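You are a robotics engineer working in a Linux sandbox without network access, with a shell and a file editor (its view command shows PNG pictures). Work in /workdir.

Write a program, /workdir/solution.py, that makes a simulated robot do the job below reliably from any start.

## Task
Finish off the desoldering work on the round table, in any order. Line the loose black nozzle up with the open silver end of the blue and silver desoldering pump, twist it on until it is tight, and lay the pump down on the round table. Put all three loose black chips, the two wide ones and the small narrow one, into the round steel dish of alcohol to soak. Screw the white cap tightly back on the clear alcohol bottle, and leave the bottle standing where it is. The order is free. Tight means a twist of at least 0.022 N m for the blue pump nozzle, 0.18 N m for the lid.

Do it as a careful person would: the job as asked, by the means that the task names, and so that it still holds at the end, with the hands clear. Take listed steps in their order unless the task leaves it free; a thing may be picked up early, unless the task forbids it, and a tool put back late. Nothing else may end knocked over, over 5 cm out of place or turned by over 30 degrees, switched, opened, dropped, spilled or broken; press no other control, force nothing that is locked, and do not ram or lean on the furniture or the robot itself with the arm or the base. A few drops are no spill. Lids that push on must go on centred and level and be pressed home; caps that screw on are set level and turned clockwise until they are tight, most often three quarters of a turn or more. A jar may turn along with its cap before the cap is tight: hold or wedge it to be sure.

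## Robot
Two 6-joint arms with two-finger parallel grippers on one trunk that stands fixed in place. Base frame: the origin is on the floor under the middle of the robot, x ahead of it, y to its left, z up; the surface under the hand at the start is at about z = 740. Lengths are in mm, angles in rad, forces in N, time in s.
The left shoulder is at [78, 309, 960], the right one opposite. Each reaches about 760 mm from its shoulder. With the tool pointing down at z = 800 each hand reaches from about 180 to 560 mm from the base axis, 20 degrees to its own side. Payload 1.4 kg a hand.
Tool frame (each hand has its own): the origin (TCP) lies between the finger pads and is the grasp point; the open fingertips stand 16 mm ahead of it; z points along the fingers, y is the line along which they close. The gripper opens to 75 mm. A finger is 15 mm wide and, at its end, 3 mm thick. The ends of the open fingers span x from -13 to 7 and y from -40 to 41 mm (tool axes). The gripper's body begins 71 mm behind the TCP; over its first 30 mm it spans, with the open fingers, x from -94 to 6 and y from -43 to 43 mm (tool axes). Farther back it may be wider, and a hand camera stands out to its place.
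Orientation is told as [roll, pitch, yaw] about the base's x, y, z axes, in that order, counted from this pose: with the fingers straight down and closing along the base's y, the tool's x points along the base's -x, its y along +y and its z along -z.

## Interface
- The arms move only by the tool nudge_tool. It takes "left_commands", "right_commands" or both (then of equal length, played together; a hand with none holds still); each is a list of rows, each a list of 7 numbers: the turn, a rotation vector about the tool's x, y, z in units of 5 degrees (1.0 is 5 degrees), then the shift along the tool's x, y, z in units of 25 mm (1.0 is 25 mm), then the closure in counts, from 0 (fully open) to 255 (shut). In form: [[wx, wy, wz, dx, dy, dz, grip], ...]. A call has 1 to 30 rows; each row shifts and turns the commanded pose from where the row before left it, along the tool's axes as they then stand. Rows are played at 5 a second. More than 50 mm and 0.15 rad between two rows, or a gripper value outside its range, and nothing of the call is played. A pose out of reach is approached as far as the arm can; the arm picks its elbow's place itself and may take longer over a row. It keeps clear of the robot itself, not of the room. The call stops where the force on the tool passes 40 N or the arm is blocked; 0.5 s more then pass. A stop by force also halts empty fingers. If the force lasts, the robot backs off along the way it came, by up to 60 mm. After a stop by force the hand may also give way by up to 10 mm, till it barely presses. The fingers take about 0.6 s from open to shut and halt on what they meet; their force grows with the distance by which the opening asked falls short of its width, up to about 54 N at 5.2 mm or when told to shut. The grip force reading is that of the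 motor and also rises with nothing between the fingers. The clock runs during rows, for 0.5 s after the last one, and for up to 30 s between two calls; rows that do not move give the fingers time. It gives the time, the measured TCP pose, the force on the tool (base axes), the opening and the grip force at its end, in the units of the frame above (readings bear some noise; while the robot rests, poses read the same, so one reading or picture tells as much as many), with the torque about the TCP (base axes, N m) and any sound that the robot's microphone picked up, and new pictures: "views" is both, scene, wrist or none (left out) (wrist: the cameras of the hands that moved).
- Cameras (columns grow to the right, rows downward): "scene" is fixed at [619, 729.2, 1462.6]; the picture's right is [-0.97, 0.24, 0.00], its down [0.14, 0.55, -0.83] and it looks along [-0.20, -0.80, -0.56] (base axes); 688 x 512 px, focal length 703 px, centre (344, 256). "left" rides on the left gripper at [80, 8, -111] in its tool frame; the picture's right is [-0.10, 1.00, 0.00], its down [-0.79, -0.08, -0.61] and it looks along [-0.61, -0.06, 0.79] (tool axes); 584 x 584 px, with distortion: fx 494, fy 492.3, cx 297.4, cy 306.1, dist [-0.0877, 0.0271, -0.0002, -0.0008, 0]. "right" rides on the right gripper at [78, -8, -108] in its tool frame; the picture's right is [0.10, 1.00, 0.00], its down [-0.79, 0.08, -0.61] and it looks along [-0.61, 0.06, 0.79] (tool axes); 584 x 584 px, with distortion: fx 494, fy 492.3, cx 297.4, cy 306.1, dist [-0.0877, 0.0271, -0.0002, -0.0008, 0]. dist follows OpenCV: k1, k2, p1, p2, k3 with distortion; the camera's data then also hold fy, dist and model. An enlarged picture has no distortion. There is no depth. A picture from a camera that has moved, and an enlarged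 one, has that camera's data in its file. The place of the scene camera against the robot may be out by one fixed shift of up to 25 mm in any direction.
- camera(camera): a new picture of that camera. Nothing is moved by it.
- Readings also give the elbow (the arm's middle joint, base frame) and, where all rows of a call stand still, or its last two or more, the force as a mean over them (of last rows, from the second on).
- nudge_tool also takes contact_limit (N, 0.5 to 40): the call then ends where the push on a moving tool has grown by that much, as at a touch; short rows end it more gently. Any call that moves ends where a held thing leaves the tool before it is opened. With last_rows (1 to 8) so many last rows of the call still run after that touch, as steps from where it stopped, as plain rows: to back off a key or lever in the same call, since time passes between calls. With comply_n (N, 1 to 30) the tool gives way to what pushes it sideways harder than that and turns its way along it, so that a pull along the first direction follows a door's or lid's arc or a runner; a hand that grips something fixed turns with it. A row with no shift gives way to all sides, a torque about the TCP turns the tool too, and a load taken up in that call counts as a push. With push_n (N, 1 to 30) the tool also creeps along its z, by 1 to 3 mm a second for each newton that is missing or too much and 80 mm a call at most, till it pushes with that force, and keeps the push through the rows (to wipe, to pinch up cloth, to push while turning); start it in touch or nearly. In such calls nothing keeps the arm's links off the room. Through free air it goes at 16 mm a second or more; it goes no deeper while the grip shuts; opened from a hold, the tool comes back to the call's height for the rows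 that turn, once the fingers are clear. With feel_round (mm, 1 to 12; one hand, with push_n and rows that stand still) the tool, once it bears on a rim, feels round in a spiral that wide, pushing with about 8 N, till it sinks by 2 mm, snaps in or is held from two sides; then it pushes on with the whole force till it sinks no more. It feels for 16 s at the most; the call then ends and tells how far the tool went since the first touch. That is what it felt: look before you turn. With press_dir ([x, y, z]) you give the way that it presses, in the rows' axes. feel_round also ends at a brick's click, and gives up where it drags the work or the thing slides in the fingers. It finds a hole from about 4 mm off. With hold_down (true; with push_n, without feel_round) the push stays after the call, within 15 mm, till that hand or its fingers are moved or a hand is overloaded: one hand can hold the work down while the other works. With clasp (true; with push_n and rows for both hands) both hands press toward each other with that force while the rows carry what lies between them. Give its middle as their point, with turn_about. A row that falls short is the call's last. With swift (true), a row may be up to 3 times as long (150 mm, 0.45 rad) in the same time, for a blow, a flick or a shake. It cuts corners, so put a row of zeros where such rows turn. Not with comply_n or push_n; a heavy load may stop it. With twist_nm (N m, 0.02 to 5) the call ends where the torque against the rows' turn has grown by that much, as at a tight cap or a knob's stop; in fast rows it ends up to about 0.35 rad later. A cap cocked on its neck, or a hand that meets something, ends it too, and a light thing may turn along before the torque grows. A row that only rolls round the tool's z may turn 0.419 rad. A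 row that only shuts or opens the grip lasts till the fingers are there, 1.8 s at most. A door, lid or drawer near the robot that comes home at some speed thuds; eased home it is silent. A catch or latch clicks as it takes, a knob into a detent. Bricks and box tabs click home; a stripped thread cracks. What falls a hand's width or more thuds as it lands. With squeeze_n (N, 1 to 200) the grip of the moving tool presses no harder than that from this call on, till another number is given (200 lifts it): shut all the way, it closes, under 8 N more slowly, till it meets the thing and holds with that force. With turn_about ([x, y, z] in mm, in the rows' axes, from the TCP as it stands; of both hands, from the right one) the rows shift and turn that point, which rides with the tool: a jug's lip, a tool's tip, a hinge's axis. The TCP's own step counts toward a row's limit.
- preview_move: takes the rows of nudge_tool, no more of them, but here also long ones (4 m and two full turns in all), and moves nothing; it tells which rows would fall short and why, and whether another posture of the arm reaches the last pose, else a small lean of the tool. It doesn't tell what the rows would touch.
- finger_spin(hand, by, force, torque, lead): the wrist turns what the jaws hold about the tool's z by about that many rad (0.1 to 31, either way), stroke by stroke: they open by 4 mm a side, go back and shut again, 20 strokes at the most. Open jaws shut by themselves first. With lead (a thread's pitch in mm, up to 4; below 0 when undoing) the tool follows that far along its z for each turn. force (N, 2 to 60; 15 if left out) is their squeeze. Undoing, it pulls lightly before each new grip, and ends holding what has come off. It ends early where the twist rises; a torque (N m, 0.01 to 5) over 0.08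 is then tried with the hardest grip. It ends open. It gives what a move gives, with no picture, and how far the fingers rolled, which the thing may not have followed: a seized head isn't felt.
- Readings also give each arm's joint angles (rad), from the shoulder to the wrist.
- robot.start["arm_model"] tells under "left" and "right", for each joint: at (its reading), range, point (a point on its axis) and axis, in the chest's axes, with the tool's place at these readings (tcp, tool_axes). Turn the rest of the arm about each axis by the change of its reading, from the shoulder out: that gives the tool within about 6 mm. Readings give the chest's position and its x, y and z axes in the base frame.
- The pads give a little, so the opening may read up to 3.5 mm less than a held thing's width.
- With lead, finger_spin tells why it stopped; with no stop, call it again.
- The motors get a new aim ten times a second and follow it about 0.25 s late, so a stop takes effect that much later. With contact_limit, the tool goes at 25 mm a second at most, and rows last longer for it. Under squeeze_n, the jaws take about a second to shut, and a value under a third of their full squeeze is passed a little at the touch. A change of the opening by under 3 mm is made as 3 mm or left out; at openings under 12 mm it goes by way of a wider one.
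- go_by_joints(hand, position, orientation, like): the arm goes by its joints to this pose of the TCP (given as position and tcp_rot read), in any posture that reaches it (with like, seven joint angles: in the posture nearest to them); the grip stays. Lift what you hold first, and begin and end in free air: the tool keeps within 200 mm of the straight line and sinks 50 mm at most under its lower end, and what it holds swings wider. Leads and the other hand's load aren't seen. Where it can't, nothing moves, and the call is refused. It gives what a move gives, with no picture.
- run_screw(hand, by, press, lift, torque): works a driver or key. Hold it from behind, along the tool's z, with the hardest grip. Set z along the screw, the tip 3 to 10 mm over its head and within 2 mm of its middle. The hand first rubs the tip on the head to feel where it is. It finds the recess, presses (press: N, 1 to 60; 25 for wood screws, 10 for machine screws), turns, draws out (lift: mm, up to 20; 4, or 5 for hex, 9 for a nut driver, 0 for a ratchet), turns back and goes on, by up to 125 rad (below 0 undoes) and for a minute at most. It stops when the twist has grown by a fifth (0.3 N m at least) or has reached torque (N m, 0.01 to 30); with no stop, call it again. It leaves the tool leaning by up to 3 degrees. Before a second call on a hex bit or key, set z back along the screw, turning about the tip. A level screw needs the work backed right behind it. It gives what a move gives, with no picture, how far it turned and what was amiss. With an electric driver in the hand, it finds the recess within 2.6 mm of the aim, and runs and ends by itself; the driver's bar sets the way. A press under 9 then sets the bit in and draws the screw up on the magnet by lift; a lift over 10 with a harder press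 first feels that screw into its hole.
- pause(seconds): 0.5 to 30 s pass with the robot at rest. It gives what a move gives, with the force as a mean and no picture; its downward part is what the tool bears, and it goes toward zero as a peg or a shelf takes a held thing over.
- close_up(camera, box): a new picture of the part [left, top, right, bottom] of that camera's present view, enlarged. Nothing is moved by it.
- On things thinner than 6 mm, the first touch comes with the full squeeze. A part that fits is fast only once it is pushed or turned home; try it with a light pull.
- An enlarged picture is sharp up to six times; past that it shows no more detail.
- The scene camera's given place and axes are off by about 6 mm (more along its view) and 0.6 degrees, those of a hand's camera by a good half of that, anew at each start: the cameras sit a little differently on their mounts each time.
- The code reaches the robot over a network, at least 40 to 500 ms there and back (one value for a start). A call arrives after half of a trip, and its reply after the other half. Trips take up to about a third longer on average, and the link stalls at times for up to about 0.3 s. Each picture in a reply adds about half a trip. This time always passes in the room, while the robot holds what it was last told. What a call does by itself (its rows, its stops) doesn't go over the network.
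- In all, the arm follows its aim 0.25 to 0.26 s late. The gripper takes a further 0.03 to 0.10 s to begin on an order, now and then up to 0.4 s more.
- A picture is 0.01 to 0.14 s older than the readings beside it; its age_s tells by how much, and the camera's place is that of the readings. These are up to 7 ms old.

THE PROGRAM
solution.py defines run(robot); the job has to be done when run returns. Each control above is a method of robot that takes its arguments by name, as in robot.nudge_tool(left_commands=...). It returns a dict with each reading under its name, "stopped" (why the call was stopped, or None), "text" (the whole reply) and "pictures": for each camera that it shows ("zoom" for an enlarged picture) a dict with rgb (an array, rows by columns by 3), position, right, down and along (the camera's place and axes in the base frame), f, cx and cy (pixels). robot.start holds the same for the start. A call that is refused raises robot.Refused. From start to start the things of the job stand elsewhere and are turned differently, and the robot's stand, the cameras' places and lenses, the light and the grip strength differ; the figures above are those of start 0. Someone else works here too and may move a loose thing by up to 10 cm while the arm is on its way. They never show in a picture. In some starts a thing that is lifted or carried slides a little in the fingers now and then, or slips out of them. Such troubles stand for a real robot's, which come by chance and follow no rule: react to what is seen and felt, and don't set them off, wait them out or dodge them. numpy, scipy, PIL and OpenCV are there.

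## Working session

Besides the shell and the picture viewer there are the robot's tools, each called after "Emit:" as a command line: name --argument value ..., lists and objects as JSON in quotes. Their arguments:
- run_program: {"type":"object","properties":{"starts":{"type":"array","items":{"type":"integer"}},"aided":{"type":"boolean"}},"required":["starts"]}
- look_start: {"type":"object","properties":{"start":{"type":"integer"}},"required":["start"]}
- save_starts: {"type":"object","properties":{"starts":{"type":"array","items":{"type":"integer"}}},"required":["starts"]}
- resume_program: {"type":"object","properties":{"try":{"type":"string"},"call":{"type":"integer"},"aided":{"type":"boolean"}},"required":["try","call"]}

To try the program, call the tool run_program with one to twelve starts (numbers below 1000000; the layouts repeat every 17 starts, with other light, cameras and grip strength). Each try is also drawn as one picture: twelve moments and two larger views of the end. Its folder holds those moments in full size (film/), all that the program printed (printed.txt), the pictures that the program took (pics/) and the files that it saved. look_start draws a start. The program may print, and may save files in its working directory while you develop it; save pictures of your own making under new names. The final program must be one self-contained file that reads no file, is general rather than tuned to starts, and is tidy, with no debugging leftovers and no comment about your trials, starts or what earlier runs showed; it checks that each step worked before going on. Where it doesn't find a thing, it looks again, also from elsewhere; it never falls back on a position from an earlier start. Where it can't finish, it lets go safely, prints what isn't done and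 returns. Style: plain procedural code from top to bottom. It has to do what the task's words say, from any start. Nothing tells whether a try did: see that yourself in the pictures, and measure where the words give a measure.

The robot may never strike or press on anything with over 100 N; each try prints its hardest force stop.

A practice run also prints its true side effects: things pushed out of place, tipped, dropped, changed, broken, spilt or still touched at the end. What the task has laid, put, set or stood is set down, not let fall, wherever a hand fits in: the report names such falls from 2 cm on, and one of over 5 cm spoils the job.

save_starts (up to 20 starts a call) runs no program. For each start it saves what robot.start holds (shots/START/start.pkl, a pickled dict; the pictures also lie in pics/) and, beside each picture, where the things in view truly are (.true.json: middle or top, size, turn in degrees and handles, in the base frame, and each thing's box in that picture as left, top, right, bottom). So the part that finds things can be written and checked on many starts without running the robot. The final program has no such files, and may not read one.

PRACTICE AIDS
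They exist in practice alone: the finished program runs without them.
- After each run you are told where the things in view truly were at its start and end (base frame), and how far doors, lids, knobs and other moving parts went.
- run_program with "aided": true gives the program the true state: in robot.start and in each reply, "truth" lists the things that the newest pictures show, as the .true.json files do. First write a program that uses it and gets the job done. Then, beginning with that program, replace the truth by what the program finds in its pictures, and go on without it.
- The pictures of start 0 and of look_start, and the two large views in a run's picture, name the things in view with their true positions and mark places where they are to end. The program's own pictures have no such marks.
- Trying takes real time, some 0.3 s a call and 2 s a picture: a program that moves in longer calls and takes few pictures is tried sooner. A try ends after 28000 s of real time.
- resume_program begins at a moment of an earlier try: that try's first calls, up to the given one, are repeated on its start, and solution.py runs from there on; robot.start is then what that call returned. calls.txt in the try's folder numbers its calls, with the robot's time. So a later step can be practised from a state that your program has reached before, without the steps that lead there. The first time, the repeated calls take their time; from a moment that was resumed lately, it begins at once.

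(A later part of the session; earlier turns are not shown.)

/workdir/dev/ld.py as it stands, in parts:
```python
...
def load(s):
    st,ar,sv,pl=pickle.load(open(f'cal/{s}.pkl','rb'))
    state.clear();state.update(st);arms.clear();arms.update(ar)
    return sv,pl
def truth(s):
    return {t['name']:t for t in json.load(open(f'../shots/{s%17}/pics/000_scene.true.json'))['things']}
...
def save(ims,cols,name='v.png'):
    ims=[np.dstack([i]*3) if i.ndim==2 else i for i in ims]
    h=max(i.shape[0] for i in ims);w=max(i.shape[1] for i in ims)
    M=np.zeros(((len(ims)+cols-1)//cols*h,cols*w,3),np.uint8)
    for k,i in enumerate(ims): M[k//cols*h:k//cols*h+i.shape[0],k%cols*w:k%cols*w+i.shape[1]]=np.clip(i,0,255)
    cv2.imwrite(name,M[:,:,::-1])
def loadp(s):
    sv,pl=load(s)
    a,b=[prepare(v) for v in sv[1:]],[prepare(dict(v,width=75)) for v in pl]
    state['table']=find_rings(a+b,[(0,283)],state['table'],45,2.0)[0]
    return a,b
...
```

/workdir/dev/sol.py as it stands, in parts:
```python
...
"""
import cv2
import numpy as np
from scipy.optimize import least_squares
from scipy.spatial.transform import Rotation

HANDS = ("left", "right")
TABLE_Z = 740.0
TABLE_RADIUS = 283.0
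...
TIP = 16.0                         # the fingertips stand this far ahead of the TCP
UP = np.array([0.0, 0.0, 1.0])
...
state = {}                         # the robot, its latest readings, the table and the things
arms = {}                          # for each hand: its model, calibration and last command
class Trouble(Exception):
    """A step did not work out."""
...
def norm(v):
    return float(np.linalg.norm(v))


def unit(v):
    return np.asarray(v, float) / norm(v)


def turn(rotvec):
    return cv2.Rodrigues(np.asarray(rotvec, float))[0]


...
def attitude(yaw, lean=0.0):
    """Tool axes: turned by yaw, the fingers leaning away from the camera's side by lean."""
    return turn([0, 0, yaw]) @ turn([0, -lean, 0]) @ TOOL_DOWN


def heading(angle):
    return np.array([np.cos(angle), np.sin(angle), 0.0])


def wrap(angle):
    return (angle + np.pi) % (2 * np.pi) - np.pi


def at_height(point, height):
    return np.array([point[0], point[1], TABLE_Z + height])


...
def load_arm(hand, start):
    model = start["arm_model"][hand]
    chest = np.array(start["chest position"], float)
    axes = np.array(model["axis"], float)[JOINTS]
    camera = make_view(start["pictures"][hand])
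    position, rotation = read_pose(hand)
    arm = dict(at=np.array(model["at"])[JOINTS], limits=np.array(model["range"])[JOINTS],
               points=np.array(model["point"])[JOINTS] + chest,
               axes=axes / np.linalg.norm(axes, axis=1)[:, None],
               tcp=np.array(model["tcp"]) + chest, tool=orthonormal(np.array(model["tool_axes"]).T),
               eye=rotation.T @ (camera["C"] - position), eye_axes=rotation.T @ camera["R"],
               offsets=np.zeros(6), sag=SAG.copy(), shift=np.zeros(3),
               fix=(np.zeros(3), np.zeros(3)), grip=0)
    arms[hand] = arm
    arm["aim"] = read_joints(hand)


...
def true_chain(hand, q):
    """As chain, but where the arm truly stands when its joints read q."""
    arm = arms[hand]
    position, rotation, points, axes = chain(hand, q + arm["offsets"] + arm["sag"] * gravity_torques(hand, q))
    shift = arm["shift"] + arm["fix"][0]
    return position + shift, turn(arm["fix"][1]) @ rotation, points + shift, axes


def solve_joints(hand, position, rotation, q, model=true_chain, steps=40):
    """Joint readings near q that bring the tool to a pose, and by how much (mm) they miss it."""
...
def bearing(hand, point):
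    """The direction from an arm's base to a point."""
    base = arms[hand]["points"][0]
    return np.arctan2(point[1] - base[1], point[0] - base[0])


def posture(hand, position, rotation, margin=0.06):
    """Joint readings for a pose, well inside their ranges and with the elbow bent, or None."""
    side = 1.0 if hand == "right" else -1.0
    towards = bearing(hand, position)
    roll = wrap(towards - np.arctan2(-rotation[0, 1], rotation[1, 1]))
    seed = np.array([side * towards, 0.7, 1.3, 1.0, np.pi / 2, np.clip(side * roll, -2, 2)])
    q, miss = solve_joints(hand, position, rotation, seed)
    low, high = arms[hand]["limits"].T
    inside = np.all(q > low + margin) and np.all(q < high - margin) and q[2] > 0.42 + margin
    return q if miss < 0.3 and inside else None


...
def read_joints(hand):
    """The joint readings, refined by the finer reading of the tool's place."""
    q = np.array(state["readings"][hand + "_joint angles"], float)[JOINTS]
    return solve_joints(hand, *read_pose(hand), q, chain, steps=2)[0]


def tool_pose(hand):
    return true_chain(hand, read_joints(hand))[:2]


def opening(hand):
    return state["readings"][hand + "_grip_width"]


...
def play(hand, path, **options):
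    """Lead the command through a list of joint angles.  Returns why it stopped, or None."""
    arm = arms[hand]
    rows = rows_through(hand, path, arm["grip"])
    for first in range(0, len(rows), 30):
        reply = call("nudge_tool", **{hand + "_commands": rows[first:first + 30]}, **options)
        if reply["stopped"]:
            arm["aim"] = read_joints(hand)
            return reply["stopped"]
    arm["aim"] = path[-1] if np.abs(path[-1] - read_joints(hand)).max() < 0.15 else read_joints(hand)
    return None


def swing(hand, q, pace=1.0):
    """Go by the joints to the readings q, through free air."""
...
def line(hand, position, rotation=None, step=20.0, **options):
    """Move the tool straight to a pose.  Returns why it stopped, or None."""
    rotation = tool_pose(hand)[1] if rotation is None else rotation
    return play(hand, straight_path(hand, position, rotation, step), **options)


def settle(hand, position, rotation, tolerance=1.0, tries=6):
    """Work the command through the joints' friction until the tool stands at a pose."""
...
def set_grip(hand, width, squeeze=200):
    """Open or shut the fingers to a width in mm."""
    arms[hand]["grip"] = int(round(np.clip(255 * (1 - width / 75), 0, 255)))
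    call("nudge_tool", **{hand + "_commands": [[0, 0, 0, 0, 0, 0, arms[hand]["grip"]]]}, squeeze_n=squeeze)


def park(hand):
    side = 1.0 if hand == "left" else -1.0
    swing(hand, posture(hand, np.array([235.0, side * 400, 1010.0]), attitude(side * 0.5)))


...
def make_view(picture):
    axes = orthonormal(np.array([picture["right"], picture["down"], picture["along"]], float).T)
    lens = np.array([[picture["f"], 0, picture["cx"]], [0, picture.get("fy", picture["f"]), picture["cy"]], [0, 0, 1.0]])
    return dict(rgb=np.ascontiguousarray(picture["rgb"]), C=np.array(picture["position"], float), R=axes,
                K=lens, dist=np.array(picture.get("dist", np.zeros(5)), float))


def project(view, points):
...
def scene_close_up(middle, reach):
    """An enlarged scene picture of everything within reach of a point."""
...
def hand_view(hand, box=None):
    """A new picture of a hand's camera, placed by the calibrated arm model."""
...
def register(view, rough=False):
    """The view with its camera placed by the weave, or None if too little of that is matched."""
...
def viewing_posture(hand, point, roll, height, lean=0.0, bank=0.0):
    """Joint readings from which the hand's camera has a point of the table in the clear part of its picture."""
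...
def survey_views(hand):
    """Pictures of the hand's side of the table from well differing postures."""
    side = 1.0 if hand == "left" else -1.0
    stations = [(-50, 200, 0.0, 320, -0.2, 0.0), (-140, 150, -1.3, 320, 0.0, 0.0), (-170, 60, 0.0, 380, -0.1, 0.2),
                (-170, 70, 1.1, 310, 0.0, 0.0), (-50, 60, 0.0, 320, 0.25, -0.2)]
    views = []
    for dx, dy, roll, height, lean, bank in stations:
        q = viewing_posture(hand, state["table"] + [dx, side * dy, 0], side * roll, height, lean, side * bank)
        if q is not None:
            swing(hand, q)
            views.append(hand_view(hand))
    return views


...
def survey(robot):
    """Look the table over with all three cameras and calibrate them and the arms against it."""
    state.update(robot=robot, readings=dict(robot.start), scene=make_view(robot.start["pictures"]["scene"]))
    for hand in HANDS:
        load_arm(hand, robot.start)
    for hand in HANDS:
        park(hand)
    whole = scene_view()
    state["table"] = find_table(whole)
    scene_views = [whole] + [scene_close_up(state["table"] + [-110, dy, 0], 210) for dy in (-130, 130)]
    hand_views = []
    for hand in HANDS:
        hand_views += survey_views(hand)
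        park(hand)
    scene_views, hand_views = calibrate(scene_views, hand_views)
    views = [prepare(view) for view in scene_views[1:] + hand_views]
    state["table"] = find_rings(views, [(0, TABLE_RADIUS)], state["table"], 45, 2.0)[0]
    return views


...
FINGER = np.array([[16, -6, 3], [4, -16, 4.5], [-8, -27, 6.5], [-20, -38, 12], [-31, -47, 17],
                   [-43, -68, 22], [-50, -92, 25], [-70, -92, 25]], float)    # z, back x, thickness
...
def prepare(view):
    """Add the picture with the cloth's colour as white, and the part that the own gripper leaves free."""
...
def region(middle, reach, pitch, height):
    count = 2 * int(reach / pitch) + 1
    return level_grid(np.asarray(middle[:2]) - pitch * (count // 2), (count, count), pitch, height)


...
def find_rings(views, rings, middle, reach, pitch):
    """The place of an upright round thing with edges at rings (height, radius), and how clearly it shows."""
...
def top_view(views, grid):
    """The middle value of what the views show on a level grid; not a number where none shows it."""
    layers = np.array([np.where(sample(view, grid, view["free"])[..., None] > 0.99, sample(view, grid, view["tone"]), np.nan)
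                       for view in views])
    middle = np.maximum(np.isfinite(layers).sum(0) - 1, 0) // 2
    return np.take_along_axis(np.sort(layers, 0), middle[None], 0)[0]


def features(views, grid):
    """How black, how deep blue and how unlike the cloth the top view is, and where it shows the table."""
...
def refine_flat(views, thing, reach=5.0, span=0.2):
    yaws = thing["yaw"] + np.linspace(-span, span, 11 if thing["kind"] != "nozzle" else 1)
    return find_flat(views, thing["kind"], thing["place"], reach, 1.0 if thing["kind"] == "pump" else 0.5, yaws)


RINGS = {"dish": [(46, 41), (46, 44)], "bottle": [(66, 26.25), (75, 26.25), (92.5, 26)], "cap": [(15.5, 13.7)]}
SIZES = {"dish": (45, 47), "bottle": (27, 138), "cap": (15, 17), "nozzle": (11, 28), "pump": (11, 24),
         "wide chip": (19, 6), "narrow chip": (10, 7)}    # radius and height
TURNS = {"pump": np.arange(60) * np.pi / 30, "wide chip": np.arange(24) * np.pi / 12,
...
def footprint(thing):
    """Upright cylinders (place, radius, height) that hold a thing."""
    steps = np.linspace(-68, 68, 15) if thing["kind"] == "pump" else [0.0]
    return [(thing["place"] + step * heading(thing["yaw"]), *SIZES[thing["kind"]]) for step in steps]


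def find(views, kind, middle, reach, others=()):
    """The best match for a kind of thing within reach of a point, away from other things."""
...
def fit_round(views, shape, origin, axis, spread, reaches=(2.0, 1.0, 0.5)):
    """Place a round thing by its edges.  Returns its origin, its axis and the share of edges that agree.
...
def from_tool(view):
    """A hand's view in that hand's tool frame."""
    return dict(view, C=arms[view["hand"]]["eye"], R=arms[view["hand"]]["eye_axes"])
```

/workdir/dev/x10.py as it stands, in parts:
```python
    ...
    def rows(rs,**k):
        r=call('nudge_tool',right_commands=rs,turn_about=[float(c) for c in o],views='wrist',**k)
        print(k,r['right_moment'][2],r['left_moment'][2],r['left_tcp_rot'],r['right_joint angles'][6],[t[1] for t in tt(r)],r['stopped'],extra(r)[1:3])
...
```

```bash
cd /workdir
cd dev/p; python - <<'EOF'
import re
def sub(f,a,b):
    s=open(f).read(); assert a in s,(f,a); open(f,'w').write(s.replace(a,b))
sub('a_head.py','import cv2\n','from itertools import product\n\nimport cv2\n')
sub('b_kin.py','''fix=(np.zeros(3), np.zeros(3)), grip=0)
    arms[hand] = arm
''','''fix=(np.zeros(3), np.zeros(3)), grip=0, held=None)
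    arm["limits"][2, 0] = 0.42    # the elbow stays bent
    arms[hand] = arm
''')
sub('b_kin.py','''    inside = np.all(q > low + margin) and np.all(q < high - margin) and q[2] > 0.42 + margin
    return q if miss < 0.3 and inside else None''','''    return q if miss < 0.3 and np.all(q > low + margin) and np.all(q < high - margin) else None''')
sub('b_kin.py','well inside their ranges and with the elbow bent, or None','well inside their ranges, or None')
sub('c_move.py','''        reply = call("nudge_tool", **{hand + "_commands": rows[first:first + 30]}, **options)
        if reply["stopped"]:
            arm["aim"] = read_joints(hand)
            return reply["stopped"]
    arm["aim"] = path[-1] if np.abs(path[-1] - read_joints(hand)).max() < 0.15 else read_joints(hand)
    return None
''','''        stopped = call("nudge_tool", **{hand + "_commands": rows[first:first + 30]}, **options)["stopped"]
        if stopped:
            break
    followed = not stopped and "push_n" not in options and np.abs(path[-1] - read_joints(hand)).max() < 0.15
    arm["aim"] = path[-1] if followed else read_joints(hand)
    for holder in HANDS:
        check_hold(holder)
    return stopped


def check_hold(hand):
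    thing = arms[hand]["held"]
    if thing and opening(hand) < thing["width"] - 4:
        arms[hand]["held"] = None
        raise Trouble(f"the {thing['kind']} slipped out of the {hand} hand")
''')
s=open('c_move.py').read(); s=s[:s.index('def park(hand)')]; open('c_move.py','w').write(s)
sub('f_survey.py','''            swing(hand, q)
            views.append(hand_view(hand))''','''            go(hand, q)
            views.append(hand_view(hand))''')
sub('f_survey.py','''scene=make_view(robot.start["pictures"]["scene"]))''','''scene=make_view(robot.start["pictures"]["scene"]), things=[])''')
EOF
cat > i_space.py <<'EOF'
# ---------------------------------------------------------------- keeping clear

CLUTTER_HEIGHT = 32.0              # the tools and leads that lie about stay under this
CAMERA = np.array([87.0, 0.0, -122.0])


def hand_points(width):
    """Points all over a hand that is open by width, in its tool frame."""
    points = []
    for z in np.arange(TIP, -70, -5.0):
        back, thick = (np.interp(-z, -FINGER[:, 0], FINGER[:, k]) for k in (1, 2))
        points += [[x, side * (width / 2 + y), z]
                   for x, y, side in product(np.linspace(7, back, int((7 - back) / 12) + 2), (0, thick), (-1, 1))]
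    points += product(np.linspace(7, -94, 7), np.linspace(-44, 44, 7), (-58, -100, -150, -200))
    points += [CAMERA + [27, 35, 27] * unit(way) for way in product((-1, 0, 1), repeat=3) if any(way)]
    return np.array(points + [[30, 0, -115]])


def body_points(thing):
    """Points all over a thing as it lies on the table."""
    return np.array([place + radius * heading(angle) + height * UP for place, radius, top in footprint(thing)
                     for angle in np.arange(8) * np.pi / 4 for height in (0, top)])


def obstacles(leave_out=None):
    """The things on the table as upright tubes: x, y, inner radius, outer radius, height."""
    return np.array([[*place[:2], -np.inf, radius, height] for thing in state["things"] if thing is not leave_out
                     for place, radius, height in footprint(thing)]).reshape(-1, 5)


def room(points, tubes):
    """How far points stay from the tubes."""
    radial = np.linalg.norm(points[:, None, :2] - tubes[:, :2], axis=2)
    beside = np.maximum(radial - tubes[:, 3], tubes[:, 2] - radial)
    return np.maximum(beside, points[:, 2:] - TABLE_Z - tubes[:, 4]).min(initial=np.inf)


def map_clutter(views):
    """Note where the table bears anything but the things of the job."""
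    grid = region(state["table"], TABLE_RADIUS, 2.0, 8.0)
    seen = features(views, grid)
    other = cv2.morphologyEx((seen["other"] * seen["known"] > 0.8).astype(np.uint8), cv2.MORPH_OPEN, np.ones((2, 2)))
    points = grid[::2, ::2][other[::2, ::2] > 0]
    tubes = obstacles()
    apart = np.linalg.norm(points[:, None, :2] - tubes[:, :2], axis=2) > tubes[:, 3] + 6 + 0.25 * tubes[:, 4]
    state["clutter"] = cKDTree(points[apart.all(1), :2])


def clutter_room(points):
    """How far the low ones of some points stay from the clutter."""
    return state["clutter"].query(points[points[:, 2] < TABLE_Z + CLUTTER_HEIGHT, :2])[0].min(initial=np.inf)


def raised(hand, q, level):
    position, rotation = true_chain(hand, q)[:2]
    return q if position[2] >= level else solve_joints(hand, np.r_[position[:2], level], rotation, q)[0]


def go(hand, q):
    """Go up, across and down to the joint readings q, no higher than it takes to pass over everything."""
    if q is None:
        raise Trouble(f"the {hand} arm cannot reach a place it needs")
    held = arms[hand]["held"]
    points = np.vstack([hand_points(opening(hand))] + ([held["points"]] if held else []))
    tubes = np.vstack([obstacles(), [0, 0, -np.inf, np.inf, CLUTTER_HEIGHT]])
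    start = read_joints(hand)
    for level in np.arange(TABLE_Z + 60, TABLE_Z + 320, 20):
        first, last = raised(hand, start, level), raised(hand, q, level)
        poses = [true_chain(hand, joints)[:2] for joints in np.linspace(first, last, 30)]
        if min(room(position + points @ rotation.T, tubes) for position, rotation in poses) > 18:
            break
    if first is not start:
        line(hand, *true_chain(hand, first)[:2])
    swing(hand, last, 0.6 if held else 1.0)
    if last is not q:
        line(hand, *true_chain(hand, q)[:2])


def travel(hand, position, rotation):
    go(hand, posture(hand, position, rotation, 0.01))


def park(hand):
    side = 1.0 if hand == "left" else -1.0
    travel(hand, np.array([235.0, side * 400, 1010.0]), attitude(side * 0.5))


EOF
cat > j_look.py <<'EOF'
# ---------------------------------------------------------------- keeping track of the things

# How well a thing must match: in several pictures when it is sought, and in one from close by.
FOUND = {"dish": (0.45, 0.35), "bottle": (0.33, 0.25), "cap": (0.6, 0.5), "pump": (0.54, 0.33),
         "nozzle": (0.7, 0.6), "wide chip": (0.55, 0.5), "narrow chip": (0.75, 0.65)}

# The edges of the round things, as fit_round takes them, from the middle of the foot or the mouth.
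SHAPES = {
    "cap": [("far", 13.6, 15.5), ("near", 14.0, 0.0)],
    "bottle": [("near", 26.25, 66), ("near", 26.25, 75), ("sides", 26.25, 30, 85), ("near", 13.7, 116)],
    "nozzle": [("near", 9.84, 0), ("far", 9.96, 4.67), ("whole", 1.99, 26.3), ("whole", 0.9, 26.3),
               ("sides", 3.18, 13, 21), ("near", 3.2, 10.5)],
    "mouth": [("whole", 9.25, 0), ("sides", 9.5, -15, -40), ("near", 9.9, -10.35)],
}


def find_all(views):
    """Find the things that are still to be handled."""
    state["things"] = []
    for kind in state["wanted"]:
        thing = find(views, kind, state["table"], TABLE_RADIUS + 10, state["things"])
        if thing["score"] >= FOUND[kind][0]:
            state["things"].append(thing)
    map_clutter(views)


def look_over_table():
    """Pictures of the whole table, by the scene camera and the hands that are free."""
    views = []
    for hand in HANDS:
        if not arms[hand]["held"]:
            views += [register(view) or view for view in survey_views(hand)]
            park(hand)
    views += [scene_close_up(state["table"] + [-110, dy, 0], 210) for dy in (-130, 130)]
    return [prepare(view) for view in views]


def thing_of(kind):
    for thing in state["things"]:
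        if thing["kind"] == kind:
            return thing
    raise Trouble(f"the {kind} was not found")


def forget(thing):
    state["things"] = [other for other in state["things"] if other is not thing]


def zoom_on(view, point, reach):
    """An enlarged part of a hand's view that was just taken."""
    half = reach * view["K"][0, 0] / norm(point - view["C"])
    centre = np.clip(project(view, point), half, len(view["rgb"]) - half)
    zoom = prepare(dict(hand_view(view["hand"], [*(centre - half), *(centre + half)]), C=view["C"], R=view["R"]))
    return dict(zoom, free=np.ones_like(zoom["free"]))


def sight(hand, thing):
    """Correct a thing's place by a hand's picture from close by.  False if it is not there."""
    kind, view = thing["kind"], prepare(look(hand))
    seen = find([view], kind, thing["place"], 8) if kind in RINGS else refine_flat([view], thing, 8)
    if seen["score"] < FOUND[kind][1] or norm(seen["place"] - thing["place"]) > 7:
        return False
    if kind in ("cap", "nozzle"):
        zoom = zoom_on(view, seen["place"] + 10 * UP, 28)
        seen["place"], _, agree = fit_round([zoom], SHAPES[kind], seen["place"], UP, np.array([2, 2, 0.01, 0.01]))
        if agree < 0.45:
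            return False
    thing.update(seen)
    return True


def seek(hand, thing):
    """Find a thing that is not where it was: first round that place, then all over the table."""
    kind, others = thing["kind"], [other for other in state["things"] if other is not thing]
    views = []
    for roll in (-0.9, 0.0, 0.9):
        q = viewing_posture(hand, thing["place"], roll, 350)
        if q is not None:
            go(hand, q)
            views.append(prepare(look(hand)))
    seen = find(views, kind, thing["place"], 125, others) if views else dict(score=0)
    if seen["score"] < FOUND[kind][0]:
        park(hand)
        seen = find(look_over_table(), kind, state["table"], TABLE_RADIUS + 10, others)
    if seen["score"] < FOUND[kind][0]:
        raise Trouble(f"the {kind} is not where it was and was not found elsewhere")
    thing.update(seen)


EOF
cat > k_pick.py <<'EOF'
# ---------------------------------------------------------------- picking up and setting down

HOVER = 60.0
# For each kind: its width between the fingers, their gap over the table, and their squeeze in N.
GRIPS = {"cap": (27.5, 2.0, 30), "nozzle": (19.7, 2.0, 15), "pump": (19.0, 2.0, 45),
         "wide chip": (31.0, 0.8, 20), "narrow chip": (19.0, 0.8, 20)}
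PUMP_GRIP = 28.0                   # the pump is held this far from its middle, clear of its button
PUMP_HALF = 76.5


def grasp_pose(thing, way):
    """The tool's pose for holding a thing on the table in a way (hand, yaw against the thing's, lean)."""
    _, yaw, lean = way
    rotation = attitude(thing["yaw"] + yaw, lean)
    point = thing["place"] - (PUMP_GRIP * heading(thing["yaw"]) if thing["kind"] == "pump" else 0)
    position = point - rotation @ [0.5 + np.clip(8 * lean, -5, 5), 0, TIP]
    position[2] = TABLE_Z + GRIPS[thing["kind"]][1] - min((rotation @ [x, 0, TIP])[2] for x in (7, -6))
    return position, rotation


def grasp_cost(thing, way):
    """How awkward a grasp is; infinite if it is out of reach or the hand would touch something."""
    position, rotation = grasp_pose(thing, way)
    q = posture(way[0], position, rotation)
    if q is None or posture(way[0], position + HOVER * UP, rotation, 0.03) is None:
        return np.inf
    points = position + hand_points(GRIPS[thing["kind"]][0] + 16) @ rotation.T
    free = room(points, obstacles(thing))
    if free < 1:
        return np.inf
    return 2 * max(15 - free, 0) + 2 * max(8 - clutter_room(points), 0) + abs(q[5]) + 10 * max(0.9 - q[2], 0)


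def best_way(thing, ways):
    """Of ways (hand, yaw, lean), which are listed with a cost of their own, the best for taking a thing."""
    cost, way = min(((cost + grasp_cost(thing, way), way) for cost, way in ways), default=(np.inf, None))
    if cost == np.inf:
        raise Trouble(f"the {thing['kind']} cannot be reached")
    return way


def any_yaw(hand, lean):
    return [(0, (hand, yaw, lean)) for yaw in np.arange(24) * np.pi / 12]


def approach(thing, way):
    """Bring the open fingers round a thing, looking on the way.  False if it is not there."""
    hand = way[0]
    position, rotation = grasp_pose(thing, way)
    travel(hand, position + HOVER * UP, rotation)
    set_grip(hand, GRIPS[thing["kind"]][0] + 16)
    if not sight(hand, thing):
        return False
    position, rotation = grasp_pose(thing, way)
    line(hand, position + 30 * UP, rotation)
    settle(hand, position + 25 * UP, rotation, 2.0)
    line(hand, position + 6 * UP, rotation, 7)
    if not sight(hand, thing):
        return False
    settle(hand, *grasp_pose(thing, way))
    return True


def pick_up(thing, ways):
    """Take a thing off the table in the best of some ways.  Returns the hand that holds it."""
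    width, _, squeeze = GRIPS[thing["kind"]]
    for _ in range(4):
        way = best_way(thing, ways)
        hand = way[0]
        other = HANDS[hand == "left"]
        if not arms[other]["held"]:
            park(other)
        if not approach(thing, way):
            seek(hand, thing)
            continue
        set_grip(hand, 0, squeeze)
        if abs(opening(hand) - width + 0.7) < 2.5:
            position, rotation = tool_pose(hand)
            thing.update(way=way, width=opening(hand), points=(body_points(thing) - position) @ rotation,
                         foot=(thing["place"] - position) @ rotation, axis=UP @ rotation)
            forget(thing)
            arms[hand]["held"] = thing
            line(hand, position + 20 * UP, rotation, 5)
            return hand
        set_grip(hand, width + 16)
    raise Trouble(f"the {thing['kind']} could not be gripped")


def let_go(hand, width):
    arms[hand]["held"] = None
    set_grip(hand, width)


def set_down(hand):
    """Set what a hand holds down on a free part of the table, near where it was taken."""
    thing = arms[hand]["held"]
    places = []
    for dx, dy, yaw in product((0, -30, 30, -60, 60, -100, 100), (0, -30, 30, -60, 60, -100, 100), (0, -0.6, 0.6)):
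        there = dict(thing, place=thing["place"] + [dx, dy, 0], yaw=thing["yaw"] + yaw)
        position, rotation = grasp_pose(there, thing["way"])
        points = position + thing["points"] @ rotation.T
        free = min(room(points, obstacles()), clutter_room(points),
                   TABLE_RADIUS - 15 - np.linalg.norm(points[:, :2] - state["table"][:2], axis=1).max())
        places.append((3 * max(15 - free, 0) + np.hypot(dx, dy) / 20 + 3 * abs(yaw), there))
    places.sort(key=lambda entry: entry[0])
    there = min(places[:40], key=lambda entry: entry[0] + grasp_cost(entry[1], thing["way"]))[1]
    position, rotation = grasp_pose(there, thing["way"])
    travel(hand, position + HOVER * UP, rotation)
    look(hand)
    line(hand, position + 8 * UP, rotation, 10)
    settle(hand, position, rotation, 1.5, 3)
    let_go(hand, thing["width"] + 16)
    state["things"].append(there)
    line(hand, position + HOVER * UP, rotation)
    return there


EOF
cat > l_screw.py <<'EOF'
# ---------------------------------------------------------------- screwing things on

def stroke_range(hand, point, lean):
    """The highest and the lowest yaw between which a hand can turn with its fingertips at a point."""
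    yaws = bearing(hand, point) + np.linspace(2.0, -2.0, 21)
    best = run = []
    for yaw in yaws:
        rotation = attitude(yaw, lean)
        position = point - TIP * rotation[:, 2]
        reached = all(posture(hand, position + lift * UP, rotation, 0.12) is not None for lift in (0, 25))
        run = run + [yaw] if reached else []
        best = max(best, run, key=len)
    return (best[0], best[-1]) if best else (0.0, 0.0)


def aligned(thing, yaw, point, axis):
    """The tool's pose, at about a yaw, that has the foot of a thing in it at a point and along an axis."""
    rotation = attitude(yaw, thing["way"][2])
    rotation = turn(np.cross(rotation @ thing["axis"], axis)) @ rotation
    return point - rotation @ thing["foot"], rotation


def foot_of(hand, thing):
    position, rotation = tool_pose(hand)
    return position + rotation @ thing["foot"]


def yaw_near(hand, yaw):
    """The tool's present yaw, as the angle within half a turn of a given one."""
    closing = tool_pose(hand)[1][:, 1]
    return yaw + wrap(np.arctan2(-closing[0], closing[1]) - yaw)


def measure_hold(hand, view, thing, height_spread):
    """Find how a round thing sits between the fingers."""
    zoom = from_tool(zoom_on(view, foot_of(hand, thing) + 10 * UP, 28))
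    spread = np.array([3.0, 0.5, height_spread, 0.05])
    fits = [fit_round([zoom], SHAPES[thing["kind"]], thing["foot"] + [dx, 0, 0], thing["axis"], spread) for dx in (0, -3, 3)]
    foot, axis, agree = max(fits, key=lambda fit: fit[2])
    if agree < 0.45:
        raise Trouble(f"the {thing['kind']} sits askew in the {hand} hand")
    thing.update(foot=foot, axis=axis)


def twist(hand, thing, point, axis, yaw, push=None, **options):
    """Turn the tool to a yaw about an axis through a point, by one call at the most when pushing."""
    now = yaw_near(hand, yaw + (1.5 if "twist_nm" in options else -1.5))
    q = read_joints(hand)
    path = []
    for share in np.linspace(now, yaw, int(abs(yaw - now) / 0.1) + 2)[1:]:
        q = solve_joints(hand, *aligned(thing, share, point, axis), q)[0]
        path.append(q)
    if push:
        path = [arms[hand]["aim"]] * 10 + path[:18]
        options.update(push_n=push, press_dir=[float(v) for v in -thing["axis"]])
    stopped = play(hand, path, **options)
    if stopped and "torque" not in stopped:
        raise Trouble(f"turning the {thing['kind']} was stopped: {stopped}")
    return bool(stopped)


EOF
cat > m_cap.py <<'EOF'
# ---------------------------------------------------------------- the cap

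RIM = 132.5                        # heights on the bottle: its rim, and the foot of the cap on the thread
SEAT = 122.0
CAP_TWIST = 0.21


def plan_capping(bottle, cap):
    """The hand, its lean and its range of yaw for screwing the cap on."""
    hands = sorted(HANDS, key=lambda hand: norm(bottle["place"] - arms[hand]["points"][0]))
    for least, lean, hand in product((2.4, 1.0), (0.19, 0.3, 0.4, 0.5), hands):
        first, last = stroke_range(hand, at_height(bottle["place"], SEAT + 5), lean)
        if first - last >= least and (cap is None or any(grasp_cost(cap, way) < np.inf for _, way in any_yaw(hand, lean))):
            return hand, lean, first, last
    raise Trouble("no hand reaches both the cap and the bottle")


def sight_bottle(hand, bottle):
    """Correct the bottle's place by a picture from over it.  Returns that view, or None if it is not there."""
    view = prepare(look(hand))
    seen = find([view], "bottle", bottle["place"], 25)
    if seen["score"] < FOUND["bottle"][1]:
        return None
    zoom = zoom_on(view, at_height(seen["place"], 90), 45)
    bottle["place"] = fit_round([zoom], SHAPES["bottle"], seen["place"], UP, np.array([2, 2, 0.01, 0.003]))[0]
    return view


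def seat_cap(hand, cap, bottle, yaw):
    """Set the cap level on the neck, so that it sinks down to the thread."""
    height_spread = 2.0
    for shift in ([0, 0], [0, 0], [1.2, 0], [-1.2, 0], [0, 1.2], [0, -1.2], [2.4, 0], [-2.4, 0]):
        travel(hand, *aligned(cap, yaw, at_height(bottle["place"], RIM + 20), UP))
        view = sight_bottle(hand, bottle)
        if view is None:
            raise Trouble("the bottle is not where it was")
        measure_hold(hand, view, cap, height_spread)
        above = at_height(bottle["place"], RIM + 4) + shift[0] * heading(yaw) + shift[1] * heading(yaw + np.pi / 2)
        line(hand, *aligned(cap, yaw, above + 2 * UP, UP), 5)
        look(hand)
        settle(hand, *aligned(cap, yaw, above, UP), 0.7, 8)
        play(hand, [arms[hand]["aim"]] * 12, push_n=6, press_dir=[float(v) for v in -cap["axis"]])
        height = foot_of(hand, cap)[2] - TABLE_Z
        if height < (RIM + SEAT) / 2:
            return
        cap["foot"] = cap["foot"] + (RIM - height) * cap["axis"]
        height_spread = 0.3
    raise Trouble("the cap does not sink onto the bottle's neck")


def grip_cap_again(hand, cap, bottle, yaw):
    """Let go of the cap on the bottle, turn the hand back to a yaw and take hold anew."""
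    let_go(hand, 48)
    twist(hand, cap, at_height(bottle["place"], SEAT + 2), UP, yaw)
    if sight_bottle(hand, bottle) is None:
        raise Trouble("the bottle is not where it was")
    cap["foot"] = cap["foot"] * [1, 0, 1]
    settle(hand, *aligned(cap, yaw, at_height(bottle["place"], SEAT), UP))
    set_grip(hand, 0, 50)
    if abs(opening(hand) - cap["width"]) > 2.5:
        raise Trouble("the cap is not on the bottle")


def screw_on_cap():
    bottle, cap = thing_of("bottle"), thing_of("cap")
    hand, lean, first, last = plan_capping(bottle, cap)
    pick_up(cap, any_yaw(hand, lean))
    seat_cap(hand, cap, bottle, first)
    set_grip(hand, 0, 50)
    arms[hand]["held"] = None
    turned = 0.0
    while turned < 14:
        before = yaw_near(hand, (first + last) / 2)
        if before < last + 0.5:
            grip_cap_again(hand, cap, bottle, first)
            before = first
        point = np.r_[bottle["place"][:2], foot_of(hand, cap)[2]]
        tight = twist(hand, cap, point, UP, last, push=10 if turned < 1.5 else 30, twist_nm=CAP_TWIST)
        turned += before - yaw_near(hand, (first + last) / 2)
        if tight:
            break
    let_go(hand, 48)
    line(hand, tool_pose(hand)[0] + 40 * UP)
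    if not tight:
        raise Trouble("the cap did not get tight")
    state["wanted"].remove("cap")


EOF
cat > n_nozzle.py <<'EOF'
# ---------------------------------------------------------------- the nozzle

NOZZLE_LEAN = 0.19                 # with this lean the wrist alone turns the fingertips about the upright
NOZZLE_TWIST = 0.05
PUMP_LEANS = [(0, 0.0)]


def upright_pose(hand, mouth, roll):
    """The pose in which a hand holds the pump upright with its silver end at a point."""
    rotation = attitude(bearing(hand, mouth) + roll, np.pi / 2)
    return mouth - rotation @ [PUMP_GRIP - PUMP_HALF, 0, 8], rotation


def plan_meeting(holder, turner):
    """Where the pump's mouth is to be held for the other hand, and the holder's roll."""
    pump = np.array([[x, y, 8 + z] for x in (-50, 0, 50, 115) for y in (-12, 12) for z in (-12, 12)])
    points = np.vstack([hand_points(20), pump])
    options = []
    for x, y, roll in product(np.arange(300, 461, 20), np.arange(-160, 161, 20), (-0.3, 0.0, 0.3)):
        mouth = np.array([x, y, TABLE_Z + 212.0])
        reach = norm((mouth - arms[turner]["points"][0])[:2])
        position, rotation = upright_pose(holder, mouth, roll)
        if 300 < reach < 420 and posture(holder, position, rotation, 0.12) is not None:
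            free = room(position + points @ rotation.T, obstacles())
            edge = TABLE_RADIUS - norm((mouth - state["table"])[:2])
            options.append((3 * max(40 - free, 0) + max(100 - edge, 0) + abs(reach - 360) / 5 + 10 * abs(roll), x, y, roll))
    if not options:
        raise Trouble("there is no room to hold the pump upright")
    _, x, y, roll = min(options)
    return np.array([x, y, TABLE_Z + 212.0]), roll


def find_mouth(turner, nozzle, mouth, yaws):
    """The middle and the axis of the upright pump's mouth, from three sides."""
    zooms = []
    for yaw in yaws:
        travel(turner, *aligned(nozzle, yaw, mouth + 28 * UP, UP))
        zooms.append(zoom_on(look(turner), mouth, 35))
    heights = mouth[2] - TABLE_Z + np.arange(-12, 13, 2.0)
    found = [(*find_rings(zooms, [(height, 9.5)], mouth, 12, 0.6), height) for height in heights]
    place, _, height = max(found, key=lambda entry: entry[1])
    mouth, axis, agree = fit_round(zooms, SHAPES["mouth"], at_height(place, height), UP, np.array([2, 2, 2, 0.1]))
    if agree < 0.45:
        raise Trouble("the pump's mouth was not found")
    return mouth, axis


def mouth_of(holder):
    """Where the mouth of the held pump is, and its axis, by the holder's readings."""
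    position, rotation = tool_pose(holder)
    pump = arms[holder]["held"]
    return position + rotation @ pump["mouth"], rotation @ pump["bore"]


def note_mouth(holder, mouth, axis):
    position, rotation = tool_pose(holder)
    arms[holder]["held"].update(mouth=(mouth - position) @ rotation, bore=axis @ rotation)


def start_thread(holder, turner, nozzle, yaw):
    """Set the nozzle on the mouth and turn it until a light pull shows that the thread has taken."""
    for depth in (3, 5, 7, 7):
        mouth, axis = mouth_of(holder)
        travel(turner, *aligned(nozzle, yaw, mouth + 20 * axis, axis))
        view = look(turner)
        measure_hold(turner, view, nozzle, 2.0)
        mouth, axis, agree = fit_round([zoom_on(view, mouth, 35)], SHAPES["mouth"], mouth, axis, np.array([2, 2, 0.5, 0.02]))
        note_mouth(holder, mouth, axis)
        line(turner, *aligned(nozzle, yaw, mouth + 5 * axis, axis), 5)
        settle(turner, *aligned(nozzle, yaw, mouth + 3 * axis, axis), 0.8)
        settle(turner, *aligned(nozzle, yaw, mouth - depth * axis, axis), 0.0, 1)
        twist(turner, nozzle, mouth - depth * axis, axis, yaw - 1.5, twist_nm=NOZZLE_TWIST)
        line(turner, *aligned(nozzle, yaw - 1.5, mouth + 9 * axis, axis), 4)
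        if (foot_of(turner, nozzle) - mouth_of(holder)[0]) @ axis < 3.5:
            return
    raise Trouble("the nozzle's thread does not take")


def grip_nozzle_again(holder, turner, nozzle, yaw):
    """Let go of the nozzle on the pump, turn the hand back to a yaw and take hold anew."""
    let_go(turner, 40)
    mouth, axis = mouth_of(holder)
    twist(turner, nozzle, mouth + 2 * axis, axis, yaw)
    mouth, axis = mouth_of(holder)
    zoom = zoom_on(look(turner), mouth, 35)
    mouth, axis, agree = fit_round([zoom], SHAPES["nozzle"] + SHAPES["mouth"][1:], mouth, axis, np.array([2, 2, 1, 0.02]))
    if agree < 0.45:
        raise Trouble("the nozzle is not on the pump")
    settle(turner, *aligned(nozzle, yaw, mouth, axis))
    set_grip(turner, 0, GRIPS["nozzle"][2])
    if abs(opening(turner) - nozzle["width"]) > 2:
        raise Trouble("the fingers missed the nozzle on the pump")


def screw_on_nozzle():
    pump, nozzle = thing_of("pump"), thing_of("nozzle")
    ways = [(20 * abs(skew), (hand, np.pi + skew, 0.0)) for hand in HANDS for skew in (0, -0.12, 0.12, -0.24, 0.24)]
    holder = best_way(pump, ways)[0]
    turner = HANDS[holder == "left"]
    pick_up(nozzle, any_yaw(turner, NOZZLE_LEAN))
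    side = 1.0 if turner == "left" else -1.0
    waiting = at_height(state["table"] + [-110, side * 190, 0], 80)
    travel(turner, waiting, attitude(bearing(turner, waiting), NOZZLE_LEAN))
    pick_up(pump, [entry for entry in ways if entry[1][0] == holder])
    mouth, roll = plan_meeting(holder, turner)
    travel(holder, *upright_pose(holder, mouth, roll))
    settle(holder, *upright_pose(holder, mouth, roll), 2.0, 3)
    state["things"].append(dict(kind="upright pump", place=at_height(mouth, 0), yaw=0.0))
    first, last = stroke_range(turner, mouth, NOZZLE_LEAN)
    note_mouth(holder, *find_mouth(turner, nozzle, mouth, np.linspace(last + 0.4, first, 3)))
    start_thread(holder, turner, nozzle, first)
    arms[turner]["held"] = None
    for stroke in range(6):
        if stroke:
            grip_nozzle_again(holder, turner, nozzle, first)
        tight = twist(turner, nozzle, *mouth_of(holder), last, twist_nm=NOZZLE_TWIST)
        if tight:
            break
    let_go(turner, 40)
    line(turner, tool_pose(turner)[0] + 45 * UP)
    park(turner)
    forget(thing_of("upright pump"))
    set_down(holder)
    if not tight:
        raise Trouble("the nozzle did not get tight")
    state["wanted"].remove("nozzle")


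EOF
cat > o_chips.py <<'EOF'
# ---------------------------------------------------------------- the chips

DISH_INNER = 41.0
DISH_FLOOR = 2.0
CHIP_OUTLINES = {"wide chip": (15.5, -17.5, 11.0), "narrow chip": (9.5, -4.0, 4.0)}    # half length, least and most y


def chip_points(chip):
    half, low, high = CHIP_OUTLINES[chip["kind"]]
    along, across = heading(chip["yaw"]), heading(chip["yaw"] + np.pi / 2)
    return np.array([chip["place"] + x * along + y * across
                     for x, y in product(np.linspace(-half, half, 7), np.linspace(low, high, 7))])


def plan_release(hand, chip, outline_in_hand, dish):
    """A pose low in the dish, clear of its wall, from which the chip comes to lie beside the others."""
    wall = np.array([[*dish["place"][:2], DISH_INNER, *SIZES["dish"]]])
    points = np.vstack([hand_points(chip["width"] + 8), outline_in_hand])
    soaking = cKDTree(state["soaking"] + dish["place"][:2])
    spots = [np.zeros(3)] + [radius * heading(angle) for radius in (7, 14, 21) for angle in np.arange(12) * np.pi / 6]
    options = []
    for roll, tilt in product(np.linspace(-1.8, 1.8, 13), (0.0, -0.15, 0.15, 0.3)):
        rotation = attitude(bearing(hand, dish["place"]) + roll, chip["way"][2] + tilt)
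        offsets, corners = points @ rotation.T, outline_in_hand @ rotation.T
        middle = np.r_[corners.mean(0)[:2], corners[:, 2].min()]
        if posture(hand, at_height(dish["place"], 70) - middle, rotation, 0.15) is None:
            continue
        for spot, drop in product(spots, (4.0, 9.0, 14.0)):
            position = at_height(dish["place"] + spot, DISH_FLOOR + drop) - middle
            free = min(room(position + offsets, wall), room(position + offsets, obstacles(dish)) - 5)
            overlap = np.mean(soaking.query((position + corners)[:, :2])[0] < 4)
            cost = 8 * max(4.5 - free, 0) + 25 * overlap + 0.4 * drop + 15 * abs(tilt) - 0.3 * norm(spot)
            options.append((cost, position, rotation))
    if not options:
        raise Trouble("the dish cannot be reached")
    return min(options, key=lambda option: option[0])[1:]


def soak_chip(chip):
    dish = thing_of("dish")
    ways = [(15 * abs(lean - 0.25) + 30 * abs(skew), (hand, yaw + skew, lean))
            for hand, yaw, lean, skew in product(HANDS, (-np.pi / 2, np.pi / 2), (0.0, 0.25, 0.4, 0.55), (0, -0.25, 0.25))
            if norm((dish["place"] - arms[hand]["points"][0])[:2]) < 490 + 170 * (lean + 0.15)]
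    hand = pick_up(chip, ways)
    outline_in_hand = (chip_points(chip) - chip["place"]) @ grasp_pose(chip, chip["way"])[1] + chip["foot"]
    position, rotation = plan_release(hand, chip, outline_in_hand, dish)
    before = dish["place"]
    travel(hand, position + 65 * UP, rotation)
    if not sight(hand, dish):
        raise Trouble("the dish is not where it was")
    position = position + dish["place"] - before
    settle(hand, position + 50 * UP, rotation, 1.5)
    line(hand, position + 25 * UP, rotation, 8)
    settle(hand, position + 20 * UP, rotation, 1.5, 2)
    line(hand, position + 4 * UP, rotation, 8)
    settle(hand, position, rotation, 1.5, 3)
    let_go(hand, chip["width"] + 7)
    state["soaking"] = np.vstack([state["soaking"], (position + outline_in_hand @ rotation.T - dish["place"])[:, :2]])
    line(hand, position + 65 * UP, rotation, 10)
    state["wanted"].remove(chip["kind"])


def soak_chips():
    for kind in ("wide chip", "wide chip", "narrow chip"):
        if kind in state["wanted"]:
            soak_chip(thing_of(kind))


EOF
cat > p_run.py <<'EOF'
# ---------------------------------------------------------------- the whole job

def clear_hands():
    """Let go safely of whatever is held and take both hands away."""
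    for hand in sorted(HANDS, key=lambda hand: -tool_pose(hand)[0][2]):
        if arms[hand]["held"]:
            set_down(hand)
        elif arms[hand]["grip"]:
            set_grip(hand, opening(hand) + 15)
        park(hand)
        set_grip(hand, 75)


def run(robot):
    state.update(wanted=["dish", "bottle", "cap", "pump", "nozzle", "wide chip", "wide chip", "narrow chip"],
                 soaking=np.zeros((0, 2)))
    find_all(survey(robot))
    jobs = {"screw the cap on the bottle": screw_on_cap, "put the chips into the dish": soak_chips,
            "screw the nozzle on the pump": screw_on_nozzle}
    for name, job in list(jobs.items()):
        try:
            job()
            del jobs[name]
        except (Trouble, robot.Refused) as trouble:
            print(f"Could not {name}: {trouble}.")
        clear_hands()
    for name in jobs:
        print(f"Not done: {name}.")
EOF
sed -i 's/^from scipy.spatial.transform import Rotation/from scipy.spatial import cKDTree\nfrom scipy.spatial.transform import Rotation/' a_head.py
sed -i 's/"wide chip": (19, 6), "narrow chip": (10, 7)}/"wide chip": (19, 6), "narrow chip": (10, 7), "upright pump": (45, 215)}/' g_find.py
cat > y_log.py <<'EOF'


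import pickle, time, sys, traceback
np.set_printoptions(precision=1, suppress=True, linewidth=200)
LOG = []; TRACE=open('trace.txt','w'); FITS=[]
def note(*a):
    print(f"[{len(LOG)} {state['readings'].get('time_s')}]",*a,file=TRACE,flush=True)
_call = call
def call(name, **a):
    r = _call(name, **a)
    LOG.append((name, a, {k: v for k, v in r.items() if k != 'pictures'}, r.get('pictures')))
    if r.get('stopped'): note('STOP',r['stopped'][:90])
    for l in r['text'].split('\n'):
        if 'sound' in l or 'hear' in l: note('SOUND',l)
    return r
def dump(extra=None):
    pickle.dump((state['robot'].start, LOG, extra), open('log.pkl', 'wb'))
def tr(*names):
    return [(t['name'][-8:],t.get('centre'),t.get('yaw'),t.get('tilt')) for t in state['readings'].get('truth',[]) if any(t['name'].endswith(n) for n in names)]
def say(tag,hand):
    r=state['readings']; p,R=tool_pose(hand)
    note(tag,p,'F',r[hand+'_force'],r[hand+'_moment'],'w',r[hand+'_grip_width'])
def snap(middle,reach=70): return scene_close_up(np.array(middle,float),reach)
def keep(name='state.pkl'):
    pickle.dump(({k:v for k,v in state.items() if k!='robot'},arms,state['robot'].start),open(name,'wb'))
def restore(robot,path):
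    st,ar,start=pickle.load(open(path,'rb')); state.update(st); arms.update(ar); state['robot']=robot; state['readings'].update(robot.start)
def short(x):
    if isinstance(x,dict): return (x.get('kind'),short(x.get('place')),short(x.get('yaw')),short(x.get('score'))) if 'kind' in x else 'view'
    if isinstance(x,np.ndarray): return str(np.round(x,2 if np.abs(x).max()<=1 else 1).tolist()).replace(' ','') if x.size<=6 else 'M'
    if isinstance(x,(float,np.floating)): return round(float(x),2)
    if isinstance(x,(list,tuple)): return [short(i) for i in x] if len(x)<5 else '...'
    return x
def watch(name,after=None,args=True):
    f=globals()[name]
    def g(*a,**k):
        try: r=f(*a,**k)
        except Exception as e: note(name,'RAISED',repr(e)[:150]); raise
        note(name,*(str(short(i)).replace("'",'') for i in (a if args else ())),'->',str(short(r)).replace("'",''),after(r,*a,**k) if after else '')
        return r
    globals()[name]=g
def fitlog(r,views,shape,origin,axis,spread,*a,**k):
    FITS.append((len(LOG),[{k:v for k,v in w.items() if k not in('tone','free','points','pixels')} for w in views],shape,origin,axis,spread,r)); return f'{shape[0]} d={short(r[0]-origin)}'
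watch('fit_round',fitlog,False)
watch('find',lambda r,*a,**k:'',False); watch('sight'); watch('seek'); watch('best_way'); watch('plan_capping',args=False); watch('plan_meeting'); watch('set_down'); watch('stroke_range')
watch('pick_up',lambda r,t,w:f"w={t['width']} foot={short(t['foot'])}")
watch('twist',lambda r,h,*a,**k:f"{k} F={state['readings'][h+'_force']} Mz={state['readings'][h+'_moment'][2]} foot={short(foot_of(h,a[0]))} yaw={yaw_near(h,0):.2f} {tr('lid','bottle') if a[0]['kind']=='cap' else tr('nozzle','g pump')}",False)
watch('seat_cap',lambda r,h,c,*a:short(foot_of(h,c)),False); watch('start_thread',args=False); watch('plan_release',args=False)
_look=look
def look(hand):
    v=_look(hand)
    if 'points' not in v: note('unregistered',hand)
    return v
_hand_view=hand_view
_play=play
def play(hand,path,**o):
    if 'twist_nm' in o and 'truth' in state['robot'].start: o['views']='wrist'
    r=_play(hand,path,**o)
    if 'push_n' in o and 'twist_nm' not in o: say('pressed',hand)
    return r
_find_all=find_all
def find_all(views):
    _find_all(views); keep()
_run=run
def run(robot):
    try: _run(robot)
    except Exception: note(traceback.format_exc()); raise
    finally: dump(FITS)
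EOF
cd ..; ./build.sh; python -c "
import sol" && python -m pyflakes sol.py 2>/dev/null | head
```

```text
(no output)
```

```bash
cd /workdir/dev; cat > t28.py <<'EOF'
from ld import *
a,b=loadp(0); V=a+b
state['wanted']=["dish", "bottle", "cap", "pump", "nozzle", "wide chip", "wide chip", "narrow chip"]
t=time.time(); find_all(V); print(time.time()-t,len(state['clutter'].data))
T0=truth(0)
names={'dish':['wash dish'],'bottle':['alcohol bottle'],'cap':['lid'],'pump':['blue desoldering pump'],'nozzle':['blue pump nozzle'],'wide chip':['salvaged KVM3618T driver chip','salvaged KVM3618 driver chip'],'narrow chip':['logic chip']}
for th in state['things']:
    t=min((T0[n] for n in names[th['kind']]),key=lambda t:norm(np.array(t['centre'])[:2]-th['place'][:2]))
    print(th['kind'],th['place'],t['centre'],np.degrees(th['yaw'])-t['yaw'])
im=np.full((600,600,3),255,np.uint8)
for p in state['clutter'].data: cv2.circle(im,(int(p[1]-state['table'][1]+300),int(p[0]-state['table'][0]+300)),2,(0,0,0),-1)
for o in obstacles(): cv2.circle(im,(int(o[1]-state['table'][1]+300),int(o[0]-state['table'][0]+300)),int(o[3]),(255,0,0),1)
save([im,np.nan_to_num(top_view(V,region(state['table'],299,1,8)))*200],2)
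EOF
python t28.py
```

```text
9.864871501922607 3912
dish [ 492.96 -117.23  740.  ] [484.0, -107.0, 763.0] -86.0
bottle [434.82 115.77 740.  ] [421.0, 126.0, 806.0] -173.0
cap [301.9   27.78 740.  ] [290.0, 35.0, 748.0] 45.0
pump [395.34 -23.11 740.  ] [384.0, -14.0, 750.0] 88.0
nozzle [ 340.82 -126.7   740.  ] [332.0, -120.0, 753.0] 33.540844097383534
wide chip [ 380.62 -179.14  740.  ] [370.0, -169.0, 742.0] 358.58366236104655
wide chip [ 469.79 -267.71  740.  ] [461.0, -257.0, 742.0] 359.1245064584301
narrow chip [432.86 -59.18 740.  ] [423.0, -49.0, 743.0] -0.29183118052328894
```

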